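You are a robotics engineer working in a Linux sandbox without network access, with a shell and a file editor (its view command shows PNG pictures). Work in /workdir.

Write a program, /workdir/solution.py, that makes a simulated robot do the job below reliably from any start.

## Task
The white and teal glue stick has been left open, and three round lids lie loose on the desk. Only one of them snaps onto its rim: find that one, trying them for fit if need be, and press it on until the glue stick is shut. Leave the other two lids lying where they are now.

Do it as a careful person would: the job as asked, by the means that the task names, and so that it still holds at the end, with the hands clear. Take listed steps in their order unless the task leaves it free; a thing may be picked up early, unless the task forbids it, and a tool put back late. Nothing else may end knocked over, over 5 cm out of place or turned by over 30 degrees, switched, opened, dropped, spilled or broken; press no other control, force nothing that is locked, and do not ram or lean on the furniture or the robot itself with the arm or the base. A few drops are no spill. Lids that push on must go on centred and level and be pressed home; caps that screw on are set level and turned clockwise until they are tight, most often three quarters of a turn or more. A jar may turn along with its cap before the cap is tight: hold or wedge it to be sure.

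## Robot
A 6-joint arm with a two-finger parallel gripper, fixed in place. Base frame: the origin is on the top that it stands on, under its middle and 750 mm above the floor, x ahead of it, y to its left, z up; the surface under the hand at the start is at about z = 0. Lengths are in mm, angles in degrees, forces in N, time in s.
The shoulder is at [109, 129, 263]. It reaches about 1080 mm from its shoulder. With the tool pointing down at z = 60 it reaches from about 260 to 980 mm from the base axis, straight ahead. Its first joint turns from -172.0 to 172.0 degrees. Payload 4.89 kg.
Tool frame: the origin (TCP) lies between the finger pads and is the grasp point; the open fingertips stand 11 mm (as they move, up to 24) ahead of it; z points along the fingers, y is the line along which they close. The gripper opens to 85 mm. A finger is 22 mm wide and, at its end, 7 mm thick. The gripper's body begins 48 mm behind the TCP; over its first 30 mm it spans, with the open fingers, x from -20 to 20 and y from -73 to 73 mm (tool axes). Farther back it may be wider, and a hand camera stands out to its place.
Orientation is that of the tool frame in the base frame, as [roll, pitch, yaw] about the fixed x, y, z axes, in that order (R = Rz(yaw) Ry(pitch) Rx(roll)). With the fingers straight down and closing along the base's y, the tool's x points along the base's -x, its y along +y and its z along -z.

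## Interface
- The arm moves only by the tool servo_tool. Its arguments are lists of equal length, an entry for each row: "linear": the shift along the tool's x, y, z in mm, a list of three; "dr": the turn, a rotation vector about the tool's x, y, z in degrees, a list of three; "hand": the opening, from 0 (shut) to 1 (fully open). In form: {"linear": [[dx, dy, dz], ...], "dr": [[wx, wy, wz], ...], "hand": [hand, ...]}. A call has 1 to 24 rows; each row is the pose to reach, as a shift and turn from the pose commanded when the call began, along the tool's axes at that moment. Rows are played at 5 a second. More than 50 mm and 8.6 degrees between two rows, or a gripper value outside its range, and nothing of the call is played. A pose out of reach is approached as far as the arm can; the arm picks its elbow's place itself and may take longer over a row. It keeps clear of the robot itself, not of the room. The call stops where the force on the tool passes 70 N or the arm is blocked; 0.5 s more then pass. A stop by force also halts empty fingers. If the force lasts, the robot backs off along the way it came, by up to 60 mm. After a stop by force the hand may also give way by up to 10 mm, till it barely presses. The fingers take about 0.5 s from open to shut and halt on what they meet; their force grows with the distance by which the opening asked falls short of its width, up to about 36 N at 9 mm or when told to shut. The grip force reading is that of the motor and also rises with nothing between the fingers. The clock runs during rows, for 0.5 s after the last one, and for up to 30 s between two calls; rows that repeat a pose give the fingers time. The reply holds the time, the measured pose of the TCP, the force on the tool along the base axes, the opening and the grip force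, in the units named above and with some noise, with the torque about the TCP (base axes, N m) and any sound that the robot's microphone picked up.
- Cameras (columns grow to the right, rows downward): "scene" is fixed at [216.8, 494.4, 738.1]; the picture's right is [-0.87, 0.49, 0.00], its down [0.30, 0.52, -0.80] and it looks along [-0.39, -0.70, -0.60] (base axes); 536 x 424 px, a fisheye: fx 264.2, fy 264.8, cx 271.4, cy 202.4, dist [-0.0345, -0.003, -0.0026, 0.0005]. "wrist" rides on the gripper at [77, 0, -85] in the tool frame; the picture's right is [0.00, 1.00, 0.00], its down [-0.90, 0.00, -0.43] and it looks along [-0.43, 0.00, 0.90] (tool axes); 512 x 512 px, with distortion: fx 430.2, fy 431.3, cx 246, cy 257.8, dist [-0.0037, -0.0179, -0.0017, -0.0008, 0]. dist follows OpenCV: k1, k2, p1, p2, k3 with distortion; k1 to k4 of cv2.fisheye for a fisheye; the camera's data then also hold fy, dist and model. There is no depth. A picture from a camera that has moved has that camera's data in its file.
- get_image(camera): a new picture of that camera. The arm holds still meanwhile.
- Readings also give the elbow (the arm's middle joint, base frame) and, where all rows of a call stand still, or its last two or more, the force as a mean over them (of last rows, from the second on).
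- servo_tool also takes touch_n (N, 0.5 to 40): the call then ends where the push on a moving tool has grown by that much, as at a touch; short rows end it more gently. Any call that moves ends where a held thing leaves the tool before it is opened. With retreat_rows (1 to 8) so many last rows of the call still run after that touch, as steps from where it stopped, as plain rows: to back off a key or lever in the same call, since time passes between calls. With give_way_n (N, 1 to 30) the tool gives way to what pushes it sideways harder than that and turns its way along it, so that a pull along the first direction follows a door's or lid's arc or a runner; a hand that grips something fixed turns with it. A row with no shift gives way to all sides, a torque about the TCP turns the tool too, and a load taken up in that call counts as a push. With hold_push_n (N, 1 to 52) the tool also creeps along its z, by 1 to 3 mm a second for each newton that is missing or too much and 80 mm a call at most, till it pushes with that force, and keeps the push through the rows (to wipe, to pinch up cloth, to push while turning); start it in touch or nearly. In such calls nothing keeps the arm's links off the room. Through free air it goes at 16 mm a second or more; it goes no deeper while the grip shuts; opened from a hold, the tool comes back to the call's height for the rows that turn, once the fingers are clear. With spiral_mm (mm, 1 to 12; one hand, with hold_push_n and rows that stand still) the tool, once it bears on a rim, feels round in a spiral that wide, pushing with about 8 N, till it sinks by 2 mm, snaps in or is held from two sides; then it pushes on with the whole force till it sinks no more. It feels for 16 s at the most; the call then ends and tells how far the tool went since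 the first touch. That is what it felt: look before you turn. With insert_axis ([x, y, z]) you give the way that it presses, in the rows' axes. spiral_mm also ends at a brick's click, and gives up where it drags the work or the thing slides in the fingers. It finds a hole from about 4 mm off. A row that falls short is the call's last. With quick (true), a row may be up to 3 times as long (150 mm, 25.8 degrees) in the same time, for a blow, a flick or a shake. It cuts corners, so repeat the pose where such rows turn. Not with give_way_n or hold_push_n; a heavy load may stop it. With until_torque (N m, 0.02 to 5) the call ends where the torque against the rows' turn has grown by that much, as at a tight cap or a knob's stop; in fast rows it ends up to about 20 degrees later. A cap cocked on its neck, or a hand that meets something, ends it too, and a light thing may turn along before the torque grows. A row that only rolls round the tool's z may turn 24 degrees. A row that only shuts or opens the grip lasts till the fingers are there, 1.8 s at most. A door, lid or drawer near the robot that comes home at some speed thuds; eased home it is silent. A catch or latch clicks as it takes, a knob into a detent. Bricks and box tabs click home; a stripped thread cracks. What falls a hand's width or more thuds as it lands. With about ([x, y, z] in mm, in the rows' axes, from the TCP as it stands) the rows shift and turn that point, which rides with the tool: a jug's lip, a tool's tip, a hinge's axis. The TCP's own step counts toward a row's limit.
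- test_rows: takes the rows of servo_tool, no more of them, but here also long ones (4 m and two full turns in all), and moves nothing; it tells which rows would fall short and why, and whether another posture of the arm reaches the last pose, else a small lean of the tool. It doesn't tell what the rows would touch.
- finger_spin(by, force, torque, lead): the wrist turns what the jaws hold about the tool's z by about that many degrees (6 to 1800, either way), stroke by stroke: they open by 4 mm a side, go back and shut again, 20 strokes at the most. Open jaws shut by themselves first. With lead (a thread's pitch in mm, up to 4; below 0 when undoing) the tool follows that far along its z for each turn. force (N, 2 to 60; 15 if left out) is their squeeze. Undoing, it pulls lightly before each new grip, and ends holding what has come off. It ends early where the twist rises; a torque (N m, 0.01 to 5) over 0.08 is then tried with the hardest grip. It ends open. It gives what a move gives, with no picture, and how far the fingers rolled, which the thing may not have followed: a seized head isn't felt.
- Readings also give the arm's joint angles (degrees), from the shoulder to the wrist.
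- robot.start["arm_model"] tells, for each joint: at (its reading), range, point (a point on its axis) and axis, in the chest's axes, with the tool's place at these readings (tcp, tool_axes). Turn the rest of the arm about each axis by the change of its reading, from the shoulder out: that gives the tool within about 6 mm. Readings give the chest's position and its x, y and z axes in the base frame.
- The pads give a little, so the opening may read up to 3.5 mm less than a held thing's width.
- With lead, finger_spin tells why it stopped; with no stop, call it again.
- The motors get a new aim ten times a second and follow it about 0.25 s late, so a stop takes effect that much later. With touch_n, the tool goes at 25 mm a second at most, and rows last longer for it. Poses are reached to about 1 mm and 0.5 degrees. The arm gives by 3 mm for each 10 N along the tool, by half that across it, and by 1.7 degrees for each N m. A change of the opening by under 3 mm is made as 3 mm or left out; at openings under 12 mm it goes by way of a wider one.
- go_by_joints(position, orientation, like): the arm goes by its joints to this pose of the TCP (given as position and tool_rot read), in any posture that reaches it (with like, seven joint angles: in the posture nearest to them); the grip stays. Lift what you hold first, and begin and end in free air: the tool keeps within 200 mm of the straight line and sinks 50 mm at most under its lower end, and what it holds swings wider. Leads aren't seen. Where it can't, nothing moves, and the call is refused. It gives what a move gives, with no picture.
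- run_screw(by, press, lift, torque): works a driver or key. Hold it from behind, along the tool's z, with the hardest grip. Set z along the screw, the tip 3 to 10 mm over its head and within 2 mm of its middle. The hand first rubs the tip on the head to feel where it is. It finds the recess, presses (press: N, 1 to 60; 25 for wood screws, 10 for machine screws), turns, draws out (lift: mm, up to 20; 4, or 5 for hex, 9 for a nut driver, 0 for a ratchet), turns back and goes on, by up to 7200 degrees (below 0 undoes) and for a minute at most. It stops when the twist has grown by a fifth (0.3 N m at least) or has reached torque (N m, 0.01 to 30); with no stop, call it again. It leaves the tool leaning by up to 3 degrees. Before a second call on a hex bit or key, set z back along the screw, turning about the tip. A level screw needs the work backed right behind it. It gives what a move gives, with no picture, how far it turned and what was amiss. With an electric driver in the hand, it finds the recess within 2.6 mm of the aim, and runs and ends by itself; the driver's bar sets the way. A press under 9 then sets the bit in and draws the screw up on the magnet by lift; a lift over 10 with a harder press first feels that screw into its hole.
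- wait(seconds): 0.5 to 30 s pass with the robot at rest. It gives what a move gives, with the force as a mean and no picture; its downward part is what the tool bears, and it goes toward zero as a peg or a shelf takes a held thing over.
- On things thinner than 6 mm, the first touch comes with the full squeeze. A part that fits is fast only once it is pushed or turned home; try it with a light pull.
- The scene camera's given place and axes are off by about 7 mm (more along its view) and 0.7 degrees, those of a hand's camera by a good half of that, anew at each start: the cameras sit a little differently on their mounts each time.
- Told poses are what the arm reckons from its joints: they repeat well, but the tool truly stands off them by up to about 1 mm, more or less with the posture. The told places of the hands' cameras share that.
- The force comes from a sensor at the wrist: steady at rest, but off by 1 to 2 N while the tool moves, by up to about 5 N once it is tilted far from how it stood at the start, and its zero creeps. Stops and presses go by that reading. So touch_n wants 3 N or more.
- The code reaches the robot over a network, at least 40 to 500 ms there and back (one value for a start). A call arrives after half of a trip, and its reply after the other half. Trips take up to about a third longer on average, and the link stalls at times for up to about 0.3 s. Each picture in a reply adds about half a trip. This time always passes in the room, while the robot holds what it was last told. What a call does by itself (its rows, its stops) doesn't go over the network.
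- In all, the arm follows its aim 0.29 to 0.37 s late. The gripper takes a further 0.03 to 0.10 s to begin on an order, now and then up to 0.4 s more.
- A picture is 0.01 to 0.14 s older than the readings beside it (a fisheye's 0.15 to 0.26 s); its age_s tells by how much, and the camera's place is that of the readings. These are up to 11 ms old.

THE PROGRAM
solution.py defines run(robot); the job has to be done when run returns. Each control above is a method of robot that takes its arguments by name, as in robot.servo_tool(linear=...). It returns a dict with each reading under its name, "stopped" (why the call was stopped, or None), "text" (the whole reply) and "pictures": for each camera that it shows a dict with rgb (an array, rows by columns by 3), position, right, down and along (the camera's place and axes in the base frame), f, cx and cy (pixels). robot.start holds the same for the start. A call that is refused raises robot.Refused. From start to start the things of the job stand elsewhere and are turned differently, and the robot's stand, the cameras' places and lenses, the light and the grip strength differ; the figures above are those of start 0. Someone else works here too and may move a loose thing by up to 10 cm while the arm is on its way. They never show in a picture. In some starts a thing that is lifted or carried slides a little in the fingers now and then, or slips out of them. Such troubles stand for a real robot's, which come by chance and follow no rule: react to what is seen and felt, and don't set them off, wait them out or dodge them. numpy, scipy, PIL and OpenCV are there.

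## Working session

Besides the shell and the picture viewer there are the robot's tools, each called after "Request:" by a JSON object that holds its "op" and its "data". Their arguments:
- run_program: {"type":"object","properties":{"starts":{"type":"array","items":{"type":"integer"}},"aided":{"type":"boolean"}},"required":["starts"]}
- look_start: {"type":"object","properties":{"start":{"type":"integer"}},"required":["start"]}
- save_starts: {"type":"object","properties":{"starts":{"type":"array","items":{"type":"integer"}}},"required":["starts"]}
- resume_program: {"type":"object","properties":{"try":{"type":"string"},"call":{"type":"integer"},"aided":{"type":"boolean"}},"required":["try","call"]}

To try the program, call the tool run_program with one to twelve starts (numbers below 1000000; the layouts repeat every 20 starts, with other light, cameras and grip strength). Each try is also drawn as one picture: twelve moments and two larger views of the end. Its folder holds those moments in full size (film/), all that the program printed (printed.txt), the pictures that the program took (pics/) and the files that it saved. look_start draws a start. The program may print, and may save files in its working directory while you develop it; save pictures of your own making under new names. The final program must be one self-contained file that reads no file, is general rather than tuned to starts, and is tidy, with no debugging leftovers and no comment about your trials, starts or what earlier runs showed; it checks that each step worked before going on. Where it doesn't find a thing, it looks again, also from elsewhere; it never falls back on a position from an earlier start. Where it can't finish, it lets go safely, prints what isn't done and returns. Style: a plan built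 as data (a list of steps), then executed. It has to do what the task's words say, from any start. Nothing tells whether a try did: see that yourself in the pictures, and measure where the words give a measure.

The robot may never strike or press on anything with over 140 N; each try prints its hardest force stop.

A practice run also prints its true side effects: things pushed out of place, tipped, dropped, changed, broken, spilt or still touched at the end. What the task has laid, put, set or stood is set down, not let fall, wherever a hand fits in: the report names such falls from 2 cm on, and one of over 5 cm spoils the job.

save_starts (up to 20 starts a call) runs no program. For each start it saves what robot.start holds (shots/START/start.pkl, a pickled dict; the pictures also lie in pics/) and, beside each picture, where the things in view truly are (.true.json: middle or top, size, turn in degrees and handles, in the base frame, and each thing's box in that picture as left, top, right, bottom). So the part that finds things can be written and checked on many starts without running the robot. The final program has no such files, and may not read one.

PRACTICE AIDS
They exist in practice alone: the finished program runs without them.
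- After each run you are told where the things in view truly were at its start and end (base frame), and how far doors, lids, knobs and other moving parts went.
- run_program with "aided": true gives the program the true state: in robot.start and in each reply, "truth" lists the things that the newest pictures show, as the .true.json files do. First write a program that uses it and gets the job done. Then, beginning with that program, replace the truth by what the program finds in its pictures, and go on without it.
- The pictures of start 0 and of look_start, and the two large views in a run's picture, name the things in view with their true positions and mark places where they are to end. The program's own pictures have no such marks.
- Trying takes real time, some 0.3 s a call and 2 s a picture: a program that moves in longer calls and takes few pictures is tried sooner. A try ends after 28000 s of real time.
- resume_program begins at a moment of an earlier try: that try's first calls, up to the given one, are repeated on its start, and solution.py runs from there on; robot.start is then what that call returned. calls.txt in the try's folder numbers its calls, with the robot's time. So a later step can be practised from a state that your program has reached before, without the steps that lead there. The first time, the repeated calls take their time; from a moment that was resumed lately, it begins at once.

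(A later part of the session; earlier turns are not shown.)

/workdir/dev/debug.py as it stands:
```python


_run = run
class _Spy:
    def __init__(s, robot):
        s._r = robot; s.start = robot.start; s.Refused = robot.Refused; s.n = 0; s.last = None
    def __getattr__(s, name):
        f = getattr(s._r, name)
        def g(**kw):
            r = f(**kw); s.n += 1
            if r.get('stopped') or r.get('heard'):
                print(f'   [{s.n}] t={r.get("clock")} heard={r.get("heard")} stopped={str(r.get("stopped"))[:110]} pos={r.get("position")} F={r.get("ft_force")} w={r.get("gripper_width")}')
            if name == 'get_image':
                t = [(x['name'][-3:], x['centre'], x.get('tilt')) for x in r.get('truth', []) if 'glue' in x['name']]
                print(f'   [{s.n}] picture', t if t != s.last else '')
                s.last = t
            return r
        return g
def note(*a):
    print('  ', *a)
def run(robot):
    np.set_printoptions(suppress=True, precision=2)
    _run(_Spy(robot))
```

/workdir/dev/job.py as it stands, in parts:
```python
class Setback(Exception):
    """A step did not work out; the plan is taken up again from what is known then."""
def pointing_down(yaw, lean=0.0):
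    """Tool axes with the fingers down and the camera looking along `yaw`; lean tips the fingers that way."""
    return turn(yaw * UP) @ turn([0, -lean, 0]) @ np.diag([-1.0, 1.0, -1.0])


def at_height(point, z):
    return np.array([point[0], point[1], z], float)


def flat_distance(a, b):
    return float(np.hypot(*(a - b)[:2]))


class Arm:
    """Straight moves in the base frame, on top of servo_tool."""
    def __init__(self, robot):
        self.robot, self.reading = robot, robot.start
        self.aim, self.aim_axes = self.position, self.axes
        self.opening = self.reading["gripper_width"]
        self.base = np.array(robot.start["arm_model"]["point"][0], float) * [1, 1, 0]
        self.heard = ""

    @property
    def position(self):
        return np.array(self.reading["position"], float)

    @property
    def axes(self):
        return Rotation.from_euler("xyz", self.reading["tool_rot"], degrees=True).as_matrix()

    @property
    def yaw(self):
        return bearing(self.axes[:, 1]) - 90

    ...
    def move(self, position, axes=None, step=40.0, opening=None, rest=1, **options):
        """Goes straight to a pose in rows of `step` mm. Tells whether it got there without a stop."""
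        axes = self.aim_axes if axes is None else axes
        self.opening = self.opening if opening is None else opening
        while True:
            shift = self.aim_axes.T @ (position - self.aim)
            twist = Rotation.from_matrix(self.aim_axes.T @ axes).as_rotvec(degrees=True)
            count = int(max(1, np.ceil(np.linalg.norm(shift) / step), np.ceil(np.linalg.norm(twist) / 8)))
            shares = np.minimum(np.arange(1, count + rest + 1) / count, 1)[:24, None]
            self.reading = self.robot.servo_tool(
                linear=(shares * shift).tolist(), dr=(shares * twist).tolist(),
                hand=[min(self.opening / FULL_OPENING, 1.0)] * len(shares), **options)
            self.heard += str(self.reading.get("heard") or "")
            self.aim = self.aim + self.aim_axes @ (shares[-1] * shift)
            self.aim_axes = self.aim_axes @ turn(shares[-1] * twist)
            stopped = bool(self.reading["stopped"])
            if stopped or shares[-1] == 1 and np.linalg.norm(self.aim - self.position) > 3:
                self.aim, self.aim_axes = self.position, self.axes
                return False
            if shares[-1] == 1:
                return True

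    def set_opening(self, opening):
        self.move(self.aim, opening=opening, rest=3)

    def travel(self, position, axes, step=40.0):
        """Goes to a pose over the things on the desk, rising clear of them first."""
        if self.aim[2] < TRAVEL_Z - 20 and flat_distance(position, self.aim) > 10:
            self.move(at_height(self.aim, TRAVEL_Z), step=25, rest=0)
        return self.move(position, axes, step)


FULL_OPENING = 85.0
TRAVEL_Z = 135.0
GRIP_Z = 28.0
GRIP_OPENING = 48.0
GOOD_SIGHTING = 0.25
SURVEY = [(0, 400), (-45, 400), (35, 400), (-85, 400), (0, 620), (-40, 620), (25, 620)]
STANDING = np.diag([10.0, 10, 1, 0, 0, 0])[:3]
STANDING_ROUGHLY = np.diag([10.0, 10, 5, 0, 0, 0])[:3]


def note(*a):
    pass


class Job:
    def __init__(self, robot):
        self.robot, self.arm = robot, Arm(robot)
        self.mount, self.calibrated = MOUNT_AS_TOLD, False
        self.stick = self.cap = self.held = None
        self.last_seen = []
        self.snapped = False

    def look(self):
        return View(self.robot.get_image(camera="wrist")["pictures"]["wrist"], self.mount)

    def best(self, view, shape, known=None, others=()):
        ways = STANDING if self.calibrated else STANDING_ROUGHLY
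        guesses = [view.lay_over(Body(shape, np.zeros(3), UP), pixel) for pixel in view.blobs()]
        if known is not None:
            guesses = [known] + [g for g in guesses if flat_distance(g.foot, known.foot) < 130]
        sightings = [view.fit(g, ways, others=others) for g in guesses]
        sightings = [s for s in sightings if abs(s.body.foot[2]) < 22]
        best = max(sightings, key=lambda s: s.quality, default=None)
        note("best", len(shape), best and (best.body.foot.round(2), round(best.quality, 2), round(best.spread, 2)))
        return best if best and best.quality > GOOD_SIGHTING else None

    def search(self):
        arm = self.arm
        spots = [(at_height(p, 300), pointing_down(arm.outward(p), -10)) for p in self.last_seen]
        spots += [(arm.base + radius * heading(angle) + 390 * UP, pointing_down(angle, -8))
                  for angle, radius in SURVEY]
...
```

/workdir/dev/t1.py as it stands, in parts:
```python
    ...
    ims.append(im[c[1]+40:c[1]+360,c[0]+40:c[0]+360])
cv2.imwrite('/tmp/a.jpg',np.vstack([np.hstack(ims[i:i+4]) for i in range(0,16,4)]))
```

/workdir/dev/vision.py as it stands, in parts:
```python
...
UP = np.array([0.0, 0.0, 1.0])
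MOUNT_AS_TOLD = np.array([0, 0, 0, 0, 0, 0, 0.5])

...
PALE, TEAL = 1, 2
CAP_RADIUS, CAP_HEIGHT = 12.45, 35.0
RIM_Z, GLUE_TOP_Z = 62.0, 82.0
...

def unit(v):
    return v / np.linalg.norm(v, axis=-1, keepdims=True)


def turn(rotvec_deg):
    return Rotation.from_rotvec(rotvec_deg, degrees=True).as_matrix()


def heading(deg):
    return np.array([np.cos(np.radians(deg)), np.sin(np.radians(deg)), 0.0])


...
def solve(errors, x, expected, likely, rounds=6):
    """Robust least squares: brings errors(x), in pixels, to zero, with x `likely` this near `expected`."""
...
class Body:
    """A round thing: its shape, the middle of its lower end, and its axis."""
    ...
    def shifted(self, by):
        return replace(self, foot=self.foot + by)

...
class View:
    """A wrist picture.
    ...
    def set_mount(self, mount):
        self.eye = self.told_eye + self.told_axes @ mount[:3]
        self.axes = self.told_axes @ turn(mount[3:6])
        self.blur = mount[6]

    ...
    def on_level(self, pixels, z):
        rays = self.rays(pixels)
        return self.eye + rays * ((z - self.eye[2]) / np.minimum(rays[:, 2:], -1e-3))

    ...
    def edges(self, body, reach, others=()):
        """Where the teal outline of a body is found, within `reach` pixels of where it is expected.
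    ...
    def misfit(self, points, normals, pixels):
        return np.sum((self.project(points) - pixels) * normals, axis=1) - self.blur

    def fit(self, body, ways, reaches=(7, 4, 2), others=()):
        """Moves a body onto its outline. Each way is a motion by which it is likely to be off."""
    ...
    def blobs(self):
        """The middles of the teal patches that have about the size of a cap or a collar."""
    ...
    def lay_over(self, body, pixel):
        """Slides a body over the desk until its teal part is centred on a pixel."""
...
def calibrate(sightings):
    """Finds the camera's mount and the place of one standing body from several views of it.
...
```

Request:
{"op": "run_program", "data": {"starts": [0,16,19], "aided": true}}

```text
start 0: the program ran to its end; ended at 56 s after 41 calls; force stops 0; side effects: none; picture: runs/008_start0/film.png
truly, at the start (base frame, mm): glue stick middle [484.0, 51.0, 41.0], turned 126.0 degrees; glue stick cap middle [570.0, 10.0, 18.0], turned 0.0 degrees; lid middle [320.0, 78.0, 8.0], turned 0.0 degrees; lid middle [670.0, 98.0, 8.0], turned 0.0 degrees; self-adhesive button middle [475.0, 271.0, 4.0], turned 20.0 degrees; short piece of twine middle [463.0, 291.0, 3.0]
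truly, at the end (base frame, mm): glue stick middle [484.0, 51.0, 41.0], turned 126.0 degrees; glue stick cap middle [570.0, 10.0, 18.0], turned 0.0 degrees; lid middle [670.0, 98.0, 8.0], turned 0.0 degrees; lid middle [320.0, 78.0, 8.0], turned 0.0 degrees; self-adhesive button middle [475.0, 271.0, 4.0], turned 20.0 degrees; short piece of twine middle [463.0, 291.0, 3.0]; heart sticker middle [500.0, 303.0, 2.0], turned 0.0 degrees; long piece of twine middle [580.0, 328.0, 5.0]; scrapbook page middle [520.0, 346.0, 2.0], turned -5.0 degrees; ticket booth sticker middle [631.0, 333.0, 6.0], turned 0.0 degrees

start 16: the program ran to its end; ended at 62 s after 41 calls; force stops 0; side effects: none; picture: runs/008_start16/film.png
truly, at the start (base frame, mm): glue stick middle [746.0, 19.0, 41.0], turned -45.0 degrees; glue stick cap middle [570.0, 10.0, 18.0], turned 0.0 degrees; lid middle [505.0, 10.0, 8.0], turned 0.0 degrees; lid middle [855.0, 30.0, 8.0], turned 0.0 degrees
truly, at the end (base frame, mm): glue stick middle [746.0, 19.0, 41.0], turned -45.0 degrees; glue stick cap middle [570.0, 10.0, 18.0], turned 0.0 degrees; lid middle [505.0, 10.0, 8.0], turned 0.0 degrees; lid middle [855.0, 30.0, 8.0], turned 0.0 degrees; scrapbook page middle [520.0, 346.0, 2.0], turned -5.0 degrees

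start 19: the program ran to its end; ended at 74 s after 43 calls; force stops 0; side effects: none; picture: runs/008_start19/film.png
truly, at the start (base frame, mm): glue stick middle [458.0, -429.0, 41.0], turned 82.0 degrees; lid middle [267.0, -309.0, 8.0], turned 135.0 degrees; glue stick cap middle [226.0, -240.0, 18.0], turned 135.0 degrees; self-adhesive button middle [109.0, -492.0, 4.0], turned 155.0 degrees; short piece of twine middle [103.0, -515.0, 3.0]; scrapbook page middle [24.0, -514.0, 2.0], turned 130.0 degrees; film strip paper middle [316.0, -660.0, 0.0], its own corners [[341.0, -646.0, 0.0], [310.0, -631.0, 0.0], [291.0, -673.0, 0.0], [321.0, -688.0, 0.0]], 100% lying open; black paper offcut middle [368.0, -673.0, 0.0], its own corners [[401.0, -649.0, 0.0], [348.0, -643.0, 0.0], [333.0, -692.0, 0.0], [390.0, -709.0, 0.0]], 100% lying open; lid middle [528.0, -542.0, 8.0], turned 135.0 degrees; backing card middle [342.0, -722.0, 2.0], its own corners [[425.0, -739.0, 1.0], [345.0, -639.0, 1.0], [259.0, -703.0, 3.0], [339.0, -807.0, 4.0]], 100% lying open; sheet of clear wrapping film middle [346.0, -723.0, 1.0], its own corners [[435.0, -743.0, 0.0], [351.0, -631.0, 0.0], [254.0, -701.0, 2.0], [344.0, -815.0, 3.0]], 100% lying open
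truly, at the end (base frame, mm): glue stick cap middle [226.0, -240.0, 18.0], turned 135.0 degrees; lid middle [267.0, -309.0, 8.0], turned 135.0 degrees; scrapbook page middle [24.0, -514.0, 2.0], turned 130.0 degrees
```

```bash
cd /workdir; cat > dev/t3.py <<'EOF'
import sys,pickle; sys.path.insert(0,'dev')
from vision import *
np.set_printoptions(suppress=True, precision=2, linewidth=150)
names='cr ch ctop cbot colr c0 c1 nr n1 gr'.split()
def shapes(d):
    cr,ch,ct,cb,br,c0,c1,nr,n1,gr=d
    return {'c':((cb,0,.6,TEAL),(cr,.6,ch-1,TEAL),(ct,ch-1,ch,TEAL)), 's':((br,0,c0,PALE),(br,c0,c1,TEAL),(nr,c1,n1,TEAL),(gr,n1,82,PALE))}
for st in (0,16,19):
    out,mount,S,C=pickle.load(open(f'runs/008_start{st}/dims.pkl','rb'))
    V=[View(o[1],mount) for o in out]; K=[o[0] for o in out]; n=len(V)
    if st==0: print([ (o[3].T@(v.told_eye-o[2])).round(1).tolist() for o,v in zip(out,V)])
    x=np.r_[mount,S[:2],C[:2], 12.45,35,11.9,12.2,12.15,58.8,62,9.65,74.2,8.1, np.zeros(3*n)]
    exp=x.copy(); exp[:7]=MOUNT_AS_TOLD
    likely=np.r_[4,4,7,.5,.5,.5,.3,[50]*4,[.5]*10,np.concatenate([[.4 if i in(6,7) else .1]*3 for i in range(n)])]
    def bodies(x):
        s=shapes(x[11:21]); return {'s':Body(s['s'],np.r_[x[7:9],0],UP),'c':Body(s['c'],np.r_[x[9:11],0],UP)}
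    for reach in (5,3,2,2):
        B=bodies(x); E=[]
        for i,k in enumerate(K):
            V[i].set_mount(x[:7]); b=B[k].shifted(x[21+3*i:24+3*i]); p,nn,q,sh=V[i].edges(b,reach)
            l=p-b.foot; r=np.hypot(l[:,0],l[:,1])
            ri=np.array([11,13,14] if k=='c' else [15,18,20]); ri=ri[np.argmin(abs(x[ri]-r[:,None]),1)]
            zi=np.array([12] if k=='c' else [16,17,19]); dz=l[:,2:]-x[zi]; j=np.argmin(abs(dz),1); dz=dz[np.arange(len(j)),j]
            on=(abs(dz)<1e-6)|((k=='c')&(abs(dz+1)<1e-6))
            keep=np.ones(len(r),bool) if k=='s' else (on|(l[:,2]<.61))
            E.append((k,(l[:,:2]/r[:,None])[keep],l[keep,2],ri[keep],np.where(on,zi[j],-1)[keep],dz[keep],nn[keep],q[keep]))
        def res(x,parts=False):
            o=[];B=bodies(x)
            for i,(k,u,z,ri,zi,dz,nn,q) in enumerate(E):
                V[i].set_mount(x[:7])
                o.append(V[i].misfit(B[k].foot+x[21+3*i:24+3*i]+np.c_[u*x[ri][:,None],np.where(zi>=0,x[zi]+dz,z)],nn,q))
            return o if parts else np.concatenate(o)
        x,sp=solve(res,x,exp,likely,8)
    print(st,'mount',mount,'->',x[:7],'S',S[:2],x[7:9],'C',x[9:11]); print('   ',dict(zip(names,x[11:21].round(2).tolist())),round(sp,3))
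    print('   ',np.array([np.mean(abs(r)) for r in res(x,True)]),abs(x[21:]).reshape(-1,3).max(1))
out=pickle.load(open(f'runs/008_start19/dims.pkl','rb'))[0]
def crop(i,y,x): return cv2.resize(out[i][1]['rgb'][y:y+200,x:x+130,::-1],None,fx=4,fy=4,interpolation=cv2.INTER_CUBIC)
cv2.imwrite('/tmp/a.jpg',np.hstack([crop(7,110,185),crop(2,160,185),crop(12,290,185)]))
EOF
python3 dev/t3.py
```

```text
[[76.5, 0.6, -84.6], [77.4, 0.5, -84.5], [77.2, -0.3, -84.4], [77.1, -0.5, -84.4], [76.5, -0.3, -84.6], [77.6, 0.1, -84.3], [77.6, 0.3, -84.7], [77.7, -0.0, -85.1], [76.9, 1.1, -84.5], [77.6, -0.6, -84.6], [76.4, -0.4, -84.4], [77.4, -0.3, -84.5], [77.3, -0.6, -84.4]]
0 mount [-1.04  0.63  9.9   0.53 -0.19  0.51  0.47] -> [-1.35 -0.62  8.32  0.04 -0.12  0.54  0.6 ] S [483.63  50.48] [483.68  50.49] C [569.69   9.27]
    {'cr': 12.78, 'ch': 35.61, 'ctop': 12.29, 'cbot': 12.6, 'colr': 12.24, 'c0': 58.97, 'c1': 62.53, 'nr': 9.71, 'n1': 74.61, 'gr': 8.14} 0.153
    [0.17 0.19 0.18 0.16 0.15 0.16 0.1  0.12 0.1  0.12 0.18 0.15 0.2 ] [0.13 0.16 0.11 0.05 0.15 0.1  0.03 0.16 0.11 0.1  0.25 0.09 0.24]
16 mount [-4.53  1.27  7.22  0.06 -0.05 -0.06  0.41] -> [-4.24  0.28  5.4  -0.32 -0.23 -0.15  0.65] S [746.51  18.33] [746.7   17.98] C [570.75   9.  ]
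    {'cr': 12.87, 'ch': 35.63, 'ctop': 12.39, 'cbot': 12.7, 'colr': 12.31, 'c0': 58.67, 'c1': 62.43, 'nr': 9.7, 'n1': 74.47, 'gr': 8.12} 0.156
    [0.16 0.2  0.17 0.15 0.15 0.16 0.12 0.23 0.11 0.11 0.17 0.12 0.15] [0.05 0.06 0.05 0.13 0.05 0.18 0.16 0.46 0.11 0.06 0.13 0.04 0.11]
19 mount [0.25 0.56 7.64 0.09 0.31 0.06 0.55] -> [-0.09 -0.28  6.14 -0.21  0.36 -0.02  0.58] S [ 458.32 -426.88] [ 458.34 -427.08] C [ 226.47 -239.02]
    {'cr': 12.79, 'ch': 35.61, 'ctop': 12.31, 'cbot': 12.6, 'colr': 12.24, 'c0': 58.65, 'c1': 62.21, 'nr': 9.66, 'n1': 74.34, 'gr': 8.17} 0.163
    [0.17 0.16 0.19 0.22 0.19 0.15 0.16 0.12 0.15 0.11 0.1  0.19 0.21] [0.15 0.11 0.04 0.14 0.12 0.15 0.15 0.2  0.15 0.12 0.02 0.19 0.11]
```

View /tmp/a.jpg

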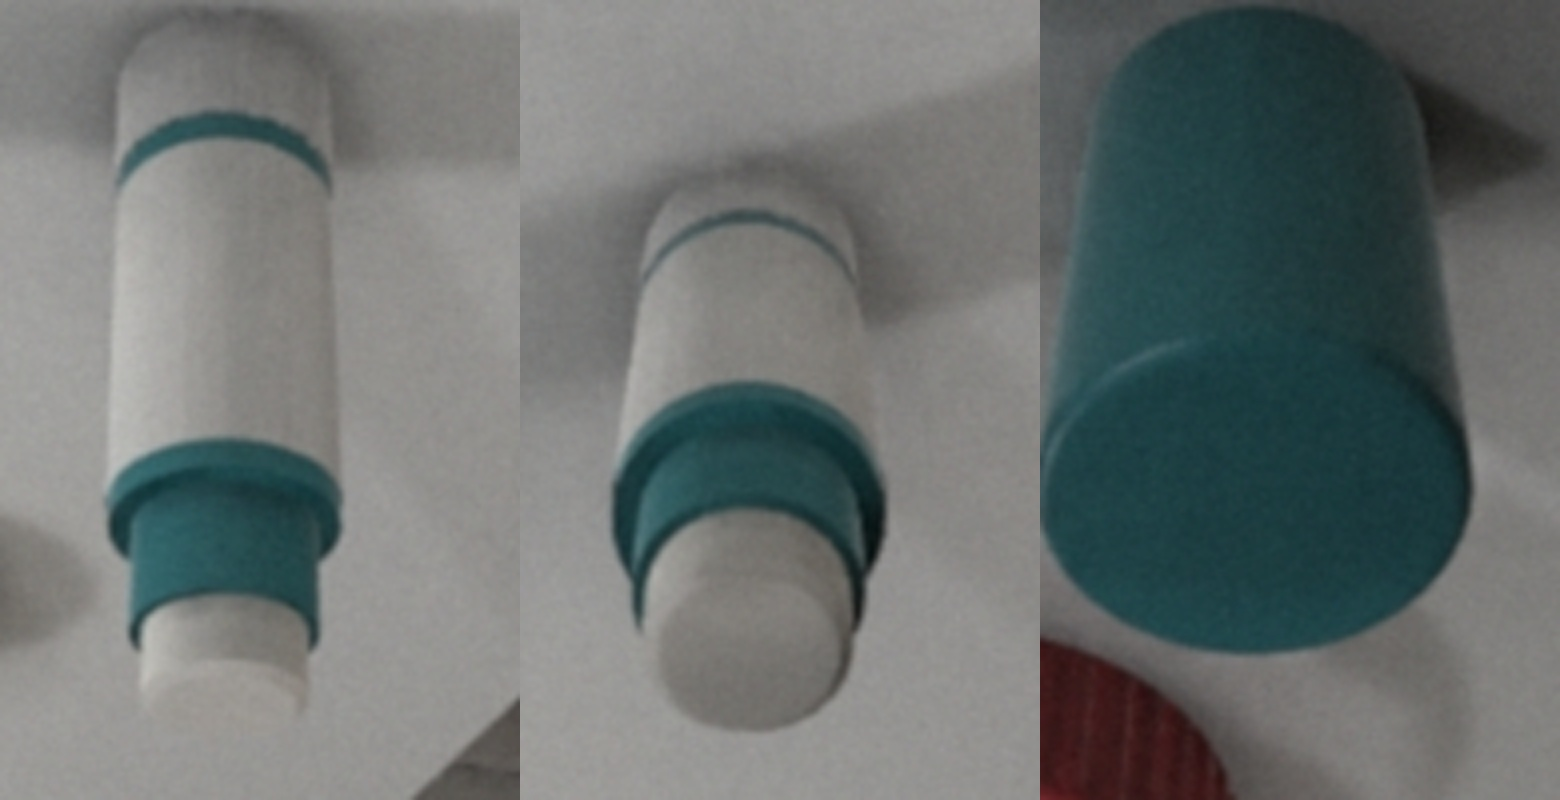

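```bash
cd /workdir; python3 - <<'EOF'
s=open('dev/vision.py').read()
a=s.index('CAP_RADIUS, CAP_HEIGHT ='); b=s.index('def unit')
s=s[:a]+'''CAP_RADIUS, CAP_HEIGHT = 12.7, 35.5
RIM_Z, NECK_TOP_Z, GLUE_TOP_Z = 62.2, 74.4, 82.0
CAP = ((CAP_RADIUS, 0.0, CAP_HEIGHT - 1, TEAL), (CAP_RADIUS - 0.4, CAP_HEIGHT - 1, CAP_HEIGHT, TEAL))
BARREL = ((12.25, 0.0, 58.7, PALE), (12.25, 58.7, RIM_Z, TEAL))
OPEN_STICK = BARREL + ((9.7, RIM_Z, NECK_TOP_Z, TEAL), (8.15, NECK_TOP_Z, GLUE_TOP_Z, PALE))
SHUT_STICK = BARREL + tuple((r, RIM_Z + low, RIM_Z + high, c) for r, low, high, c in CAP)


'''+s[b:]
s=s.replace("MOUNT_AS_TOLD = np.array([0, 0, 0, 0, 0, 0, 0.5])","MOUNT_AS_TOLD = np.array([0, 0, 0, 0, 0, 0, 0.6])")
open('dev/vision.py','w').write(s)
EOF
cat > dev/load.py <<'EOF'
import sys,pickle,json,glob; sys.path.insert(0,'/workdir/dev')
import numpy as np, cv2
np.set_printoptions(suppress=True, precision=2, linewidth=150)
def pics(run):
    o=[]
    for f in sorted(glob.glob(f'/workdir/runs/{run}/pics/*wrist.png')):
        d=json.load(open(f[:-3]+'json')); d['rgb']=cv2.imread(f)[:,:,::-1].copy(); d['file']=f.split('/')[-1][:3]; o.append(d)
    return o
EOF
cat > dev/t4.py <<'EOF'
from load import *
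from vision import *
P=pics('003_start0'); Q=pics('007_start0')
mount=np.array([-1.35,-0.62,8.32,0.04,-0.12,0.54,0.6])
S=Body(OPEN_STICK,np.array([483.68,50.49,0]),UP)
def tool(v):
    y=v.told_axes[:,0]; z=.902*v.told_axes[:,2]-.432*v.told_axes[:,1]; z=unit(z); R=np.column_stack([np.cross(y,z),y,z])
    return v.told_eye-R@[77.1,0,-84.5],R
held=np.array([0,0,27.8])
for p in P[7:]+Q:
    v=View(p,mount); t,R=tool(v)
    cap=Body(CAP,t+R@held,-R[:,2]); n=np.zeros(3)
    ways=np.array([np.r_[2*R[:,0],n],np.r_[R[:,1],n],np.r_[3*R[:,2],n]])
    f=v.fit(cap,ways,(10,4,2)); g=v.fit(S,np.diag([5,5,.01,0,0,0])[:3],others=[f.body])
    print(p['file'],'tcp',t,'held',R.T@(f.body.foot-t),round(f.spread,2),'stick',g.body.foot[:2],round(g.quality,2),'tilt',np.degrees(R[:2,2]))
EOF
python3 dev/t4.py
```

```text
018 tcp [569.81   9.5   27.37] held [-0.35 -0.15 27.45] 0.33 stick [483.68  50.49] 0.0 tilt [-0.18  0.23]
020 tcp [569.83   9.49  27.48] held [-0.5  -0.07 27.59] 0.25 stick [483.68  50.49] 0.0 tilt [-0.17  0.23]
022 tcp [569.19   9.19 134.34] held [-0.56 -0.05 27.64] 0.25 stick [482.82  50.69] 0.62 tilt [-0.2   0.22]
025 tcp [482.9   50.21 144.49] held [-0.58 -0.05 27.68] 0.26 stick [483.72  50.29] 0.57 tilt [-0.25  0.11]
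027 tcp [483.73  50.96 122.3 ] held [-0.58 -0.07 27.69] 0.3 stick [484.08  50.33] 0.61 tilt [-0.23  0.09]
029 tcp [483.01  50.1  122.  ] held [-0.56 -0.06 27.67] 0.35 stick [483.66  50.42] 0.62 tilt [-0.24  0.1 ]
033 tcp [483.98  50.67  89.63] held [ 2.34  0.07 25.36] 0.61 stick [483.68  50.49] 0.0 tilt [-0.13  0.02]
037 tcp [482.83  50.18 169.59] held [-0.  -0.  27.8] 0.0 stick [483.77  51.05] 0.03 tilt [-0.16  0.02]
033 tcp [484.21  50.51  94.79] held [ 7.71  0.44 21.1 ] 1.14 stick [483.68  50.49] 0.0 tilt [-0.24  0.11]
038 tcp [483.01  51.06 101.59] held [ 2.23  0.31 25.41] 0.87 stick [484.04  50.35] 0.67 tilt [-0.24  0.08]
043 tcp [482.35  50.34 101.42] held [ 5.04  0.64 23.06] 1.05 stick [484.18  50.27] 0.65 tilt [-0.22  0.07]
048 tcp [482.63  49.07 101.31] held [ 5.61  0.53 22.69] 1.04 stick [483.85  50.42] 0.63 tilt [-0.23  0.09]
053 tcp [484.63  49.99  95.01] held [ 6.64  0.94 21.7 ] 1.1 stick [484.02  50.08] 0.45 tilt [-0.23  0.11]
058 tcp [482.42  50.2  101.41] held [ 5.16  0.58 23.01] 1.05 stick [484.34  50.13] 0.64 tilt [-0.23  0.1 ]
063 tcp [482.81  52.3  101.4 ] held [-0.41 -0.03 27.54] 0.46 stick [484.02  50.59] 0.66 tilt [-0.24  0.1 ]
068 tcp [483.21  48.   101.6 ] held [ 4.3   0.51 23.69] 0.95 stick [484.07  49.99] 0.64 tilt [-0.24  0.11]
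073 tcp [485.65  49.48 101.44] held [ 3.73  0.49 24.12] 0.92 stick [483.8   50.27] 0.68 tilt [-0.28  0.09]
075 tcp [485.81  49.5  121.79] held [-0.62 -0.05 27.72] 0.27 stick [483.96  50.34] 0.59 tilt [-0.24  0.1 ]
```

```bash
cd /workdir; cat > dev/e5.py <<'EOF'
def run(robot):
    np.set_printoptions(suppress=True, precision=2, sign=' ', floatmode='fixed')
    a=Arm(robot); a.opening=0
    home=a.aim.copy(); out=[]
    def T(tag):
        v=View(robot.get_image(camera='wrist')['pictures']['wrist'],MOUNT_AS_TOLD)
        y=v.told_axes[:,0]; z=unit(.902*v.told_axes[:,2]-.432*v.told_axes[:,1]); R=np.column_stack([np.cross(y,z),y,z])
        t=v.told_eye-R@[77.1,0,-84.5]
        out.append(f'{tag:5s} aim {a.aim-home} true-aim {t-a.aim} read-aim {a.position-a.aim}')
    def M(tag,d,**k):
        a.move(a.aim+np.array(d,float),**k); T(tag)
    T('0'); M('still',[0,0,0]); M('still',[0,0,0]); M('up',[0,0,25])
    for i in range(4): M('x+',[.3,0,0])
    for i in range(4): M('x-',[-.3,0,0])
    for i in range(4): M('y+',[0,.3,0])
    for i in range(4): M('y-',[0,-.3,0])
    for i in range(5): M('z-',[0,0,-3],step=1.5,touch_n=3.5)
    M('z+',[0,0,3]); M('z-',[0,0,-3]); M('z+',[0,0,3]); M('z-',[0,0,-3])
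    for i in range(3): M('z-',[0,0,-1])
    M('still',[0,0,0],rest=6)
    open('log.txt','w').write('\n'.join(out))
EOF
cat dev/vision.py dev/job.py dev/e5.py > solution.py
```

```text
(no output)
```

Request:
{"op": "resume_program", "data": {"try": "003_start1", "call": 24}}

```text
start 1: the program ran to its end; ended at 110 s after 65 calls; force stops 0; side effects: glue stick/cap is still touched; picture: runs/009_start1/film.png
truly, at the start (base frame, mm): glue stick middle [552.0, -469.0, 41.0], turned 135.0 degrees; glue stick cap middle [226.0, -240.0, 18.0], turned 135.0 degrees; lid middle [270.0, -313.0, 8.0], turned 135.0 degrees
truly, at the end (base frame, mm): glue stick middle [552.0, -469.0, 41.0], turned 135.0 degrees; glue stick cap middle [552.0, -468.0, 119.0], turned 148.0 degrees; lid middle [532.0, -546.0, 8.0], turned 135.0 degrees; white tape roll middle [371.0, -716.0, 7.0], turned 135.0 degrees; lid middle [270.0, -313.0, 8.0], turned 135.0 degrees; backing card middle [342.0, -722.0, 2.0], its own corners [[425.0, -739.0, 1.0], [345.0, -639.0, 1.0], [259.0, -703.0, 3.0], [339.0, -807.0, 4.0]], 100% lying open
```

```bash
cd /workdir; cat runs/009*/log.txt
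```

```text
0     aim [ 0.00  0.00  0.00] true-aim [-0.75 -0.32 -0.03] read-aim [ 0.00  0.00  0.00]
still aim [ 0.00  0.00  0.00] true-aim [-0.76 -0.32 -0.04] read-aim [ 0.00  0.10  0.10]
still aim [ 0.00  0.00  0.00] true-aim [-0.76 -0.32 -0.04] read-aim [ 0.00  0.10  0.10]
up    aim [  0.00   0.00  25.00] true-aim [-0.86  0.07 -0.83] read-aim [-0.10  0.60 -0.80]
x+    aim [  0.30   0.00  25.00] true-aim [-1.15  0.07 -0.82] read-aim [-0.40  0.50 -0.80]
x+    aim [  0.60   0.00  25.00] true-aim [-1.45  0.07 -0.82] read-aim [-0.70  0.40 -0.80]
x+    aim [  0.90   0.00  25.00] true-aim [-0.96 -0.84 -0.93] read-aim [-0.30 -0.20 -1.00]
x+    aim [  1.20   0.00  25.00] true-aim [-1.26 -0.84 -0.93] read-aim [-0.70 -0.20 -0.90]
x-    aim [  0.90   0.00  25.00] true-aim [-0.96 -0.84 -0.93] read-aim [-0.40 -0.20 -0.90]
x-    aim [  0.60   0.00  25.00] true-aim [-0.66 -0.84 -0.93] read-aim [-0.10 -0.20 -0.90]
x-    aim [  0.30   0.00  25.00] true-aim [-0.36 -0.84 -0.93] read-aim [ 0.20 -0.20 -0.90]
x-    aim [  0.00   0.00  25.00] true-aim [-0.85 -0.01 -1.14] read-aim [-0.30  0.60 -1.00]
y+    aim [  0.00   0.30  25.00] true-aim [-0.85 -0.31 -1.14] read-aim [-0.30  0.30 -1.00]
y+    aim [  0.00   0.60  25.00] true-aim [-0.85 -0.61 -1.14] read-aim [-0.30  0.00 -1.00]
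y+    aim [  0.00   0.90  25.00] true-aim [-0.85 -0.91 -1.14] read-aim [-0.30 -0.30 -1.00]
y+    aim [  0.00   1.20  25.00] true-aim [-0.85 -1.21 -1.14] read-aim [-0.30 -0.60 -1.00]
y-    aim [  0.00   0.90  25.00] true-aim [-0.85 -0.91 -1.14] read-aim [-0.30 -0.30 -1.00]
y-    aim [  0.00   0.60  25.00] true-aim [-0.85 -0.61 -1.14] read-aim [-0.30  0.00 -1.00]
y-    aim [  0.00   0.30  25.00] true-aim [-0.85 -0.31 -1.14] read-aim [-0.30  0.30 -1.00]
y-    aim [  0.00   0.00  25.00] true-aim [-0.85 -0.01 -1.14] read-aim [-0.30  0.60 -1.00]
z-    aim [  0.00   0.00  22.00] true-aim [-0.83 -0.11 -0.03] read-aim [-0.20  0.30  0.10]
z-    aim [  0.00   0.00  19.00] true-aim [-0.94 -0.12 -0.02] read-aim [-0.20  0.40 -0.30]
z-    aim [  0.00   0.00  16.00] true-aim [-0.65 -0.22 -0.63] read-aim [-0.10  0.20 -0.70]
z-    aim [  0.00   0.00  13.00] true-aim [-0.85 -0.22 -0.93] read-aim [-0.20  0.40 -0.60]
z-    aim [  0.00   0.00  10.00] true-aim [-0.63 -0.12 -0.72] read-aim [-0.10  0.40 -0.60]
z+    aim [  0.00   0.00  13.00] true-aim [-0.64 -0.13 -0.92] read-aim [-0.20  0.20 -0.60]
z-    aim [  0.00   0.00  10.00] true-aim [-0.63 -0.22 -0.82] read-aim [-0.10  0.40 -0.80]
z+    aim [  0.00   0.00  13.00] true-aim [-0.79 -0.24 -1.04] read-aim [ 0.00  0.20 -0.90]
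z-    aim [  0.00   0.00  10.00] true-aim [-0.65 -0.10 -0.04] read-aim [ 0.10  0.10  0.10]
z-    aim [ 0.00  0.00  9.00] true-aim [-0.85 -0.30 -0.14] read-aim [ 0.00  0.20  0.00]
z-    aim [ 0.00  0.00  8.00] true-aim [-0.45 -0.25 -0.01] read-aim [ 0.00  0.20  0.10]
z-    aim [ 0.00  0.00  7.00] true-aim [-0.65 -0.24  0.07] read-aim [-0.30  0.30 -0.10]
still aim [ 0.00  0.00  7.00] true-aim [-0.65 -0.24  0.07] read-aim [-0.30  0.30  0.00]
```

```bash
cd /workdir; python3 - <<'EOF'
s=open('dev/job.py').read()
a=s.index('FULL_OPENING = 85.0')
s=s[:a]
s=s.replace('''        self.heard = ""

''','''        self.heard = ""
        camera = View(robot.start["pictures"]["wrist"], MOUNT_AS_TOLD)
        self.in_camera = (camera.told_axes.T @ (self.position - camera.told_eye), camera.told_axes.T @ self.axes)

    def pose_in(self, view):
        """The tool's position and axes when a picture was taken."""
        return view.told_eye + view.told_axes @ self.in_camera[0], view.told_axes @ self.in_camera[1]

    @property
    def push(self):
        return float(self.reading.get("mean force", self.reading["ft_force"])[2])

''',1)
s=s.replace('''            if stopped or shares[-1] == 1 and np.linalg.norm(self.aim - self.position) > 3:''','''            if stopped or shares[-1] == 1 and np.linalg.norm(self.aim - self.position) > 3 + 0.4 * abs(self.push):''')
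s=s.replace('''        self.move(self.aim, opening=opening, rest=3)
''','''        self.move(self.aim, opening=opening)

    def nudge(self, point, by):
        """Shifts a point of the tool sideways; by swinging the wrist where that is a small way, as it is finer."""
        if np.linalg.norm(by) > 1.3:
            return self.move(self.aim + by)
        wrist = self.aim - WRIST_LENGTH * self.aim_axes[:, 2]
        lever = point - wrist
        swing = turn(np.degrees(np.cross(lever, by) / (lever @ lever)))
        return self.move(wrist + swing @ (self.aim - wrist), swing @ self.aim_axes)
''')
s=s.replace("if self.aim[2] < TRAVEL_Z - 20 and flat_distance(position, self.aim) > 10:","if self.aim[2] < TRAVEL_Z - 5:")
s+='''FULL_OPENING = 85.0
WRIST_LENGTH = 242.0
TRAVEL_Z = 135.0
GRIP_Z = 28.0
GRIP_OPENING = 48.0
GOOD_SIGHTING = 0.2
SURVEY = [(0, 340), (-45, 340), (35, 340), (-85, 340), (0, 620), (-40, 620), (25, 620)]
STANDING = np.diag([10.0, 10, 1, 0, 0, 0])[:3]
STANDING_ROUGHLY = np.diag([10.0, 10, 5, 0, 0, 0])[:3]
FEELERS = [np.zeros(3)] * 2 + [reach * heading(angle) for reach in (0.7, 1.4) for angle in (0, 180, 120, 300, 60, 240)]


def note(*a):
    pass


def gap_to_box(points, x_range, y_range):
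    """The least distance of points from a rectangle."""
    low, high = np.array([x_range, y_range]).T
    return np.linalg.norm(points[:, :2] - np.clip(points[:, :2], low, high), axis=1).min(initial=np.inf)


class Job:
    def __init__(self, robot):
        self.robot, self.arm = robot, Arm(robot)
        self.mount, self.calibrated = MOUNT_AS_TOLD, False
        self.stick = self.cap = self.held = None
        self.last_seen = []
        self.snapped = False

    def look(self):
        return View(self.robot.get_image(camera="wrist")["pictures"]["wrist"], self.mount)

    def best(self, view, shape, known=None, others=()):
        ways = STANDING if self.calibrated else STANDING_ROUGHLY
        guesses = [view.lay_over(Body(shape, np.zeros(3), UP), pixel) for pixel in view.blobs()]
        if known is not None:
            guesses = [known] + [g for g in guesses if flat_distance(g.foot, known.foot) < 130]
        sightings = [view.fit(g, ways, others=others) for g in guesses]
        sightings = [s for s in sightings if abs(s.body.foot[2]) < 22]
        best = max(sightings, key=lambda s: s.quality, default=None)
        note("best", {CAP: "cap", OPEN_STICK: "stick", SHUT_STICK: "shut"}[shape], best and f"{best.body.foot} q{best.quality:.2f} s{best.spread:.2f}")
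        return best if best and best.quality > GOOD_SIGHTING else None

    def search(self):
        arm = self.arm
        spots = [(at_height(p, 300), pointing_down(arm.outward(p), -10)) for p in self.last_seen]
        spots += [(arm.base + radius * heading(angle) + 360 * UP, pointing_down(angle, -3))
                  for angle, radius in SURVEY]
        self.last_seen = []
        for position, axes in spots:
            arm.travel(position, axes)
            view = self.look()
            if self.stick is None and (seen := self.best(view, OPEN_STICK)):
                self.stick = replace(seen.body, foot=at_height(seen.body.foot, 0))
            if self.cap is None and self.held is None and (seen := self.best(view, CAP)):
                self.cap = replace(seen.body, foot=at_height(seen.body.foot, 0))
            if self.stick and (self.cap or self.held):
                return
        raise Setback("the glue stick or its cap is not to be seen")

    def lose_stick(self):
        self.last_seen, self.stick = [self.stick.foot], None
        return Setback("the glue stick is not where it was seen")

    def lose_cap(self, place):
        self.last_seen, self.cap, self.held = [place], None, None
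        return Setback("the cap is not where it was seen")

    def measure_stick(self):
        arm, sightings = self.arm, []
        for ahead, left, z, swing in [(0, 0, 240, 0), (0, 40, 140, -55), (40, 0, 140, 0), (0, -40, 140, 55)]:
            axes = pointing_down(arm.outward(self.stick.foot) + swing)
            arm.travel(at_height(self.stick.foot, z) + axes @ [-ahead, left, 0], axes)
            seen = self.best(self.look(), OPEN_STICK, self.stick)
            if seen is None:
                raise self.lose_stick()
            sightings.append(seen)
            self.stick = replace(seen.body, foot=at_height(seen.body.foot, 0))
        mount, stick, spread, disagreement = calibrate(sightings)
        note("calibrated", mount.round(2), stick.foot.round(2), round(spread, 2), round(disagreement, 2))
        if spread > 0.6 or disagreement > 1.5:
            raise Setback("the views of the glue stick disagree")
        self.mount, self.stick, self.calibrated = mount, stick, True

    def grip_yaw(self, view):
        rows, columns = np.nonzero(((view.saturation > 0.4) & (view.value > 35) & ~view.teal)[::3, ::3])
        low = view.on_level(3.0 * np.column_stack([columns, rows]), 15.0) if len(rows) else np.zeros((0, 3))
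        low = low[np.linalg.norm((low - self.cap.foot)[:, :2], axis=1) > CAP_RADIUS + 8]

        def room(yaw):
            axes = pointing_down(yaw)
            lids, stick = np.abs((low - self.cap.foot) @ axes), ((self.stick.foot - self.cap.foot) @ axes)[None]
            return min(15, gap_to_box(lids, (-11, 11), (0, GRIP_OPENING / 2 + 9)),
                       gap_to_box(stick, (-20, 20), (-73, 73)) - CAP_RADIUS,
                       gap_to_box(stick, (0, 100), (-20, 20)) - CAP_RADIUS)

        outward = self.arm.outward(self.cap.foot)
        swing = max(range(-120, 121, 10), key=lambda swing: room(outward + swing) - 0.02 * abs(swing))
        note("grip yaw", swing, room(outward + swing))
        return outward + swing

    def take_cap(self):
        arm = self.arm
        for _ in range(4):
            arm.travel(at_height(self.cap.foot, TRAVEL_Z), pointing_down(arm.outward(self.cap.foot)))
            view = self.look()
            seen = self.best(view, CAP, self.cap)
            if seen is None:
                raise self.lose_cap(self.cap.foot)
            self.cap = replace(seen.body, foot=at_height(seen.body.foot, 0))
            if flat_distance(self.cap.foot, arm.position) < 15:
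                break
        arm.move(at_height(self.cap.foot, 115), pointing_down(self.grip_yaw(view)), opening=GRIP_OPENING)
        if not arm.move(at_height(self.cap.foot, GRIP_Z), step=5, touch_n=5):
            raise Setback("the hand met something on its way down to the cap")
        view = self.look()
        seen = self.best(view, CAP, self.cap)
        if seen is None or flat_distance(seen.body.foot, arm.position) > 4:
            raise self.lose_cap(self.cap.foot)
        arm.set_opening(0.0)
        note("grip", arm.reading["gripper_width"], arm.reading["grasp_force"], arm.position)
        position, axes = arm.pose_in(view)
        self.held = Body(CAP, axes.T @ (seen.body.foot - position), axes.T @ UP)
        self.cap = None
        self.cap_in_hand(self.look())
        arm.move(at_height(arm.aim, TRAVEL_Z), step=20)
        self.cap_in_hand(self.look())

    def held_cap(self, position, axes):
        return Body(CAP, position + axes @ self.held.foot, axes @ self.held.axis)

    def cap_in_hand(self, view):
        arm = self.arm
        position, axes = arm.pose_in(view)
        if not 20 < arm.reading["gripper_width"] < 28:
            note("width", arm.reading["text"])
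            raise self.lose_cap(arm.position)
        none = np.zeros(3)
        ways = np.array([np.r_[2 * axes[:, 0], none], np.r_[axes[:, 1], none],
                         np.r_[3 * axes[:, 2], none], np.r_[none, 0.1 * axes[:, 1]]])
        seen = view.fit(self.held_cap(position, axes), ways, (20, 10, 4, 2))
        self.held = Body(CAP, axes.T @ (seen.body.foot - position), axes.T @ seen.body.axis)
        note("held", self.held.foot.round(2), self.held.axis.round(3), round(seen.quality, 2), round(seen.spread, 2))
        return seen.body

    def offset(self, view, cap):
        seen = self.best(view, OPEN_STICK, self.stick, [cap])
        if seen is None:
            raise self.lose_stick()
        self.stick = replace(seen.body, foot=at_height(seen.body.foot, 0))
        note("offset", at_height(self.stick.foot - cap.foot, cap.foot[2]))
        return at_height(self.stick.foot - cap.foot, 0)

    def hover(self):
        arm = self.arm
        axes = pointing_down(arm.outward(self.stick.foot))
        arm.travel(at_height(self.stick.foot, GLUE_TOP_Z + 26) - axes @ self.held.foot, axes, step=25)
        for _ in range(5):
            view = self.look()
            cap = self.cap_in_hand(view)
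            offset = self.offset(view, cap)
            if np.linalg.norm(offset) < 1.2:
                return cap, offset
            arm.move(arm.aim + offset, step=15)
        raise Setback("the cap would not line up")

    def slip_on(self):
        arm = self.arm
        for feeler in FEELERS:
            cap, offset = self.hover()
            arm.heard = ""
            free = arm.move(arm.aim + offset + (NECK_TOP_Z + 2.5 - cap.foot[2]) * UP, step=4, touch_n=3.5)
            if not free:
                continue
            for tries_left in (2, 1, 0):
                view = self.look()
                cap = self.held_cap(*arm.pose_in(view))
                offset = self.offset(view, cap) + feeler
                if np.linalg.norm(offset) < 0.4 or not tries_left:
                    break
                arm.nudge(cap.foot, offset)
            self.idle_push = arm.push
            if arm.move(arm.aim + (RIM_Z + 4 - cap.foot[2]) * UP, step=1.5, touch_n=3.5):
                return
            view = self.look()
            note("CONTACT")
            self.offset(view, self.held_cap(*arm.pose_in(view)))
        raise Setback("the cap met something before the rim")

    def press(self):
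        arm = self.arm
        for force in (22, 34):
            arm.move(arm.aim - (6 + 0.3 * force) * UP, step=1.0, touch_n=force)
            note("pressed", self.held_cap(arm.position, arm.axes).foot, arm.reading["ft_force"], arm.heard, bool(arm.reading["stopped"]))
            for _ in range(4):
                if arm.push - self.idle_push < 1.3:
                    break
                arm.move(arm.aim + 0.3 * (arm.push - self.idle_push) * UP, step=3, rest=2)
                note("unload", arm.position, arm.push)
            self.snapped = "snap" in arm.heard
            if self.snapped:
                break

    def let_go(self):
        arm = self.arm
        for opening in (arm.reading["gripper_width"] + 1.5, 31, GRIP_OPENING):
            arm.set_opening(opening)
        self.held = None
        arm.move(at_height(arm.aim, 170), step=20)
        self.best(self.look(), SHUT_STICK, replace(self.stick, shape=SHUT_STICK))


PLAN = [
    ("find", Job.search, lambda job: job.stick is None or (job.cap is None and job.held is None)),
    ("measure", Job.measure_stick, lambda job: not job.calibrated),
    ("take", Job.take_cap, lambda job: job.held is None),
    ("line up", Job.slip_on, lambda job: True),
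    ("press", Job.press, lambda job: True),
    ("let go", Job.let_go, lambda job: True),
]


def run(robot):
    job = Job(robot)
    for _ in range(4):
        try:
            for name, action, needed in PLAN:
                if needed(job):
                    note("==", name)
                    action(job)
            print("done", job.snapped)
            return
        except Setback as setback:
            note("setback:", setback)
            print("setback:", setback)
    print("not done")
'''
open('dev/job.py','w').write(s)
d=open('dev/debug.py').read()
d=d.replace("print(f'   [","note(f'[").replace("    print('  ', *a)","    print(*a, file=_log, flush=True)").replace("_run = run","_run = run\n_log = open('log.txt', 'w')")
open('dev/debug.py','w').write(d)
EOF
cat > dev/sum.sh <<'EOF'
#!/bin/bash
# summary of the tries whose folders start with $1
for d in $(ls -d /workdir/runs/$1_start* | sort -t t -k3 -n); do echo "--- $(basename $d) $(tail -1 $d/printed.txt)"; grep -E "${2:-setback|CONTACT|heard=[^N]|grip [0-9]|best shut|width}" $d/log.txt | cut -c1-${3:-110}; done
EOF
chmod +x dev/sum.sh; cat dev/vision.py dev/job.py dev/debug.py > solution.py; (cd /tmp; python3 /workdir/solution.py)
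```

```text
(no output)
```

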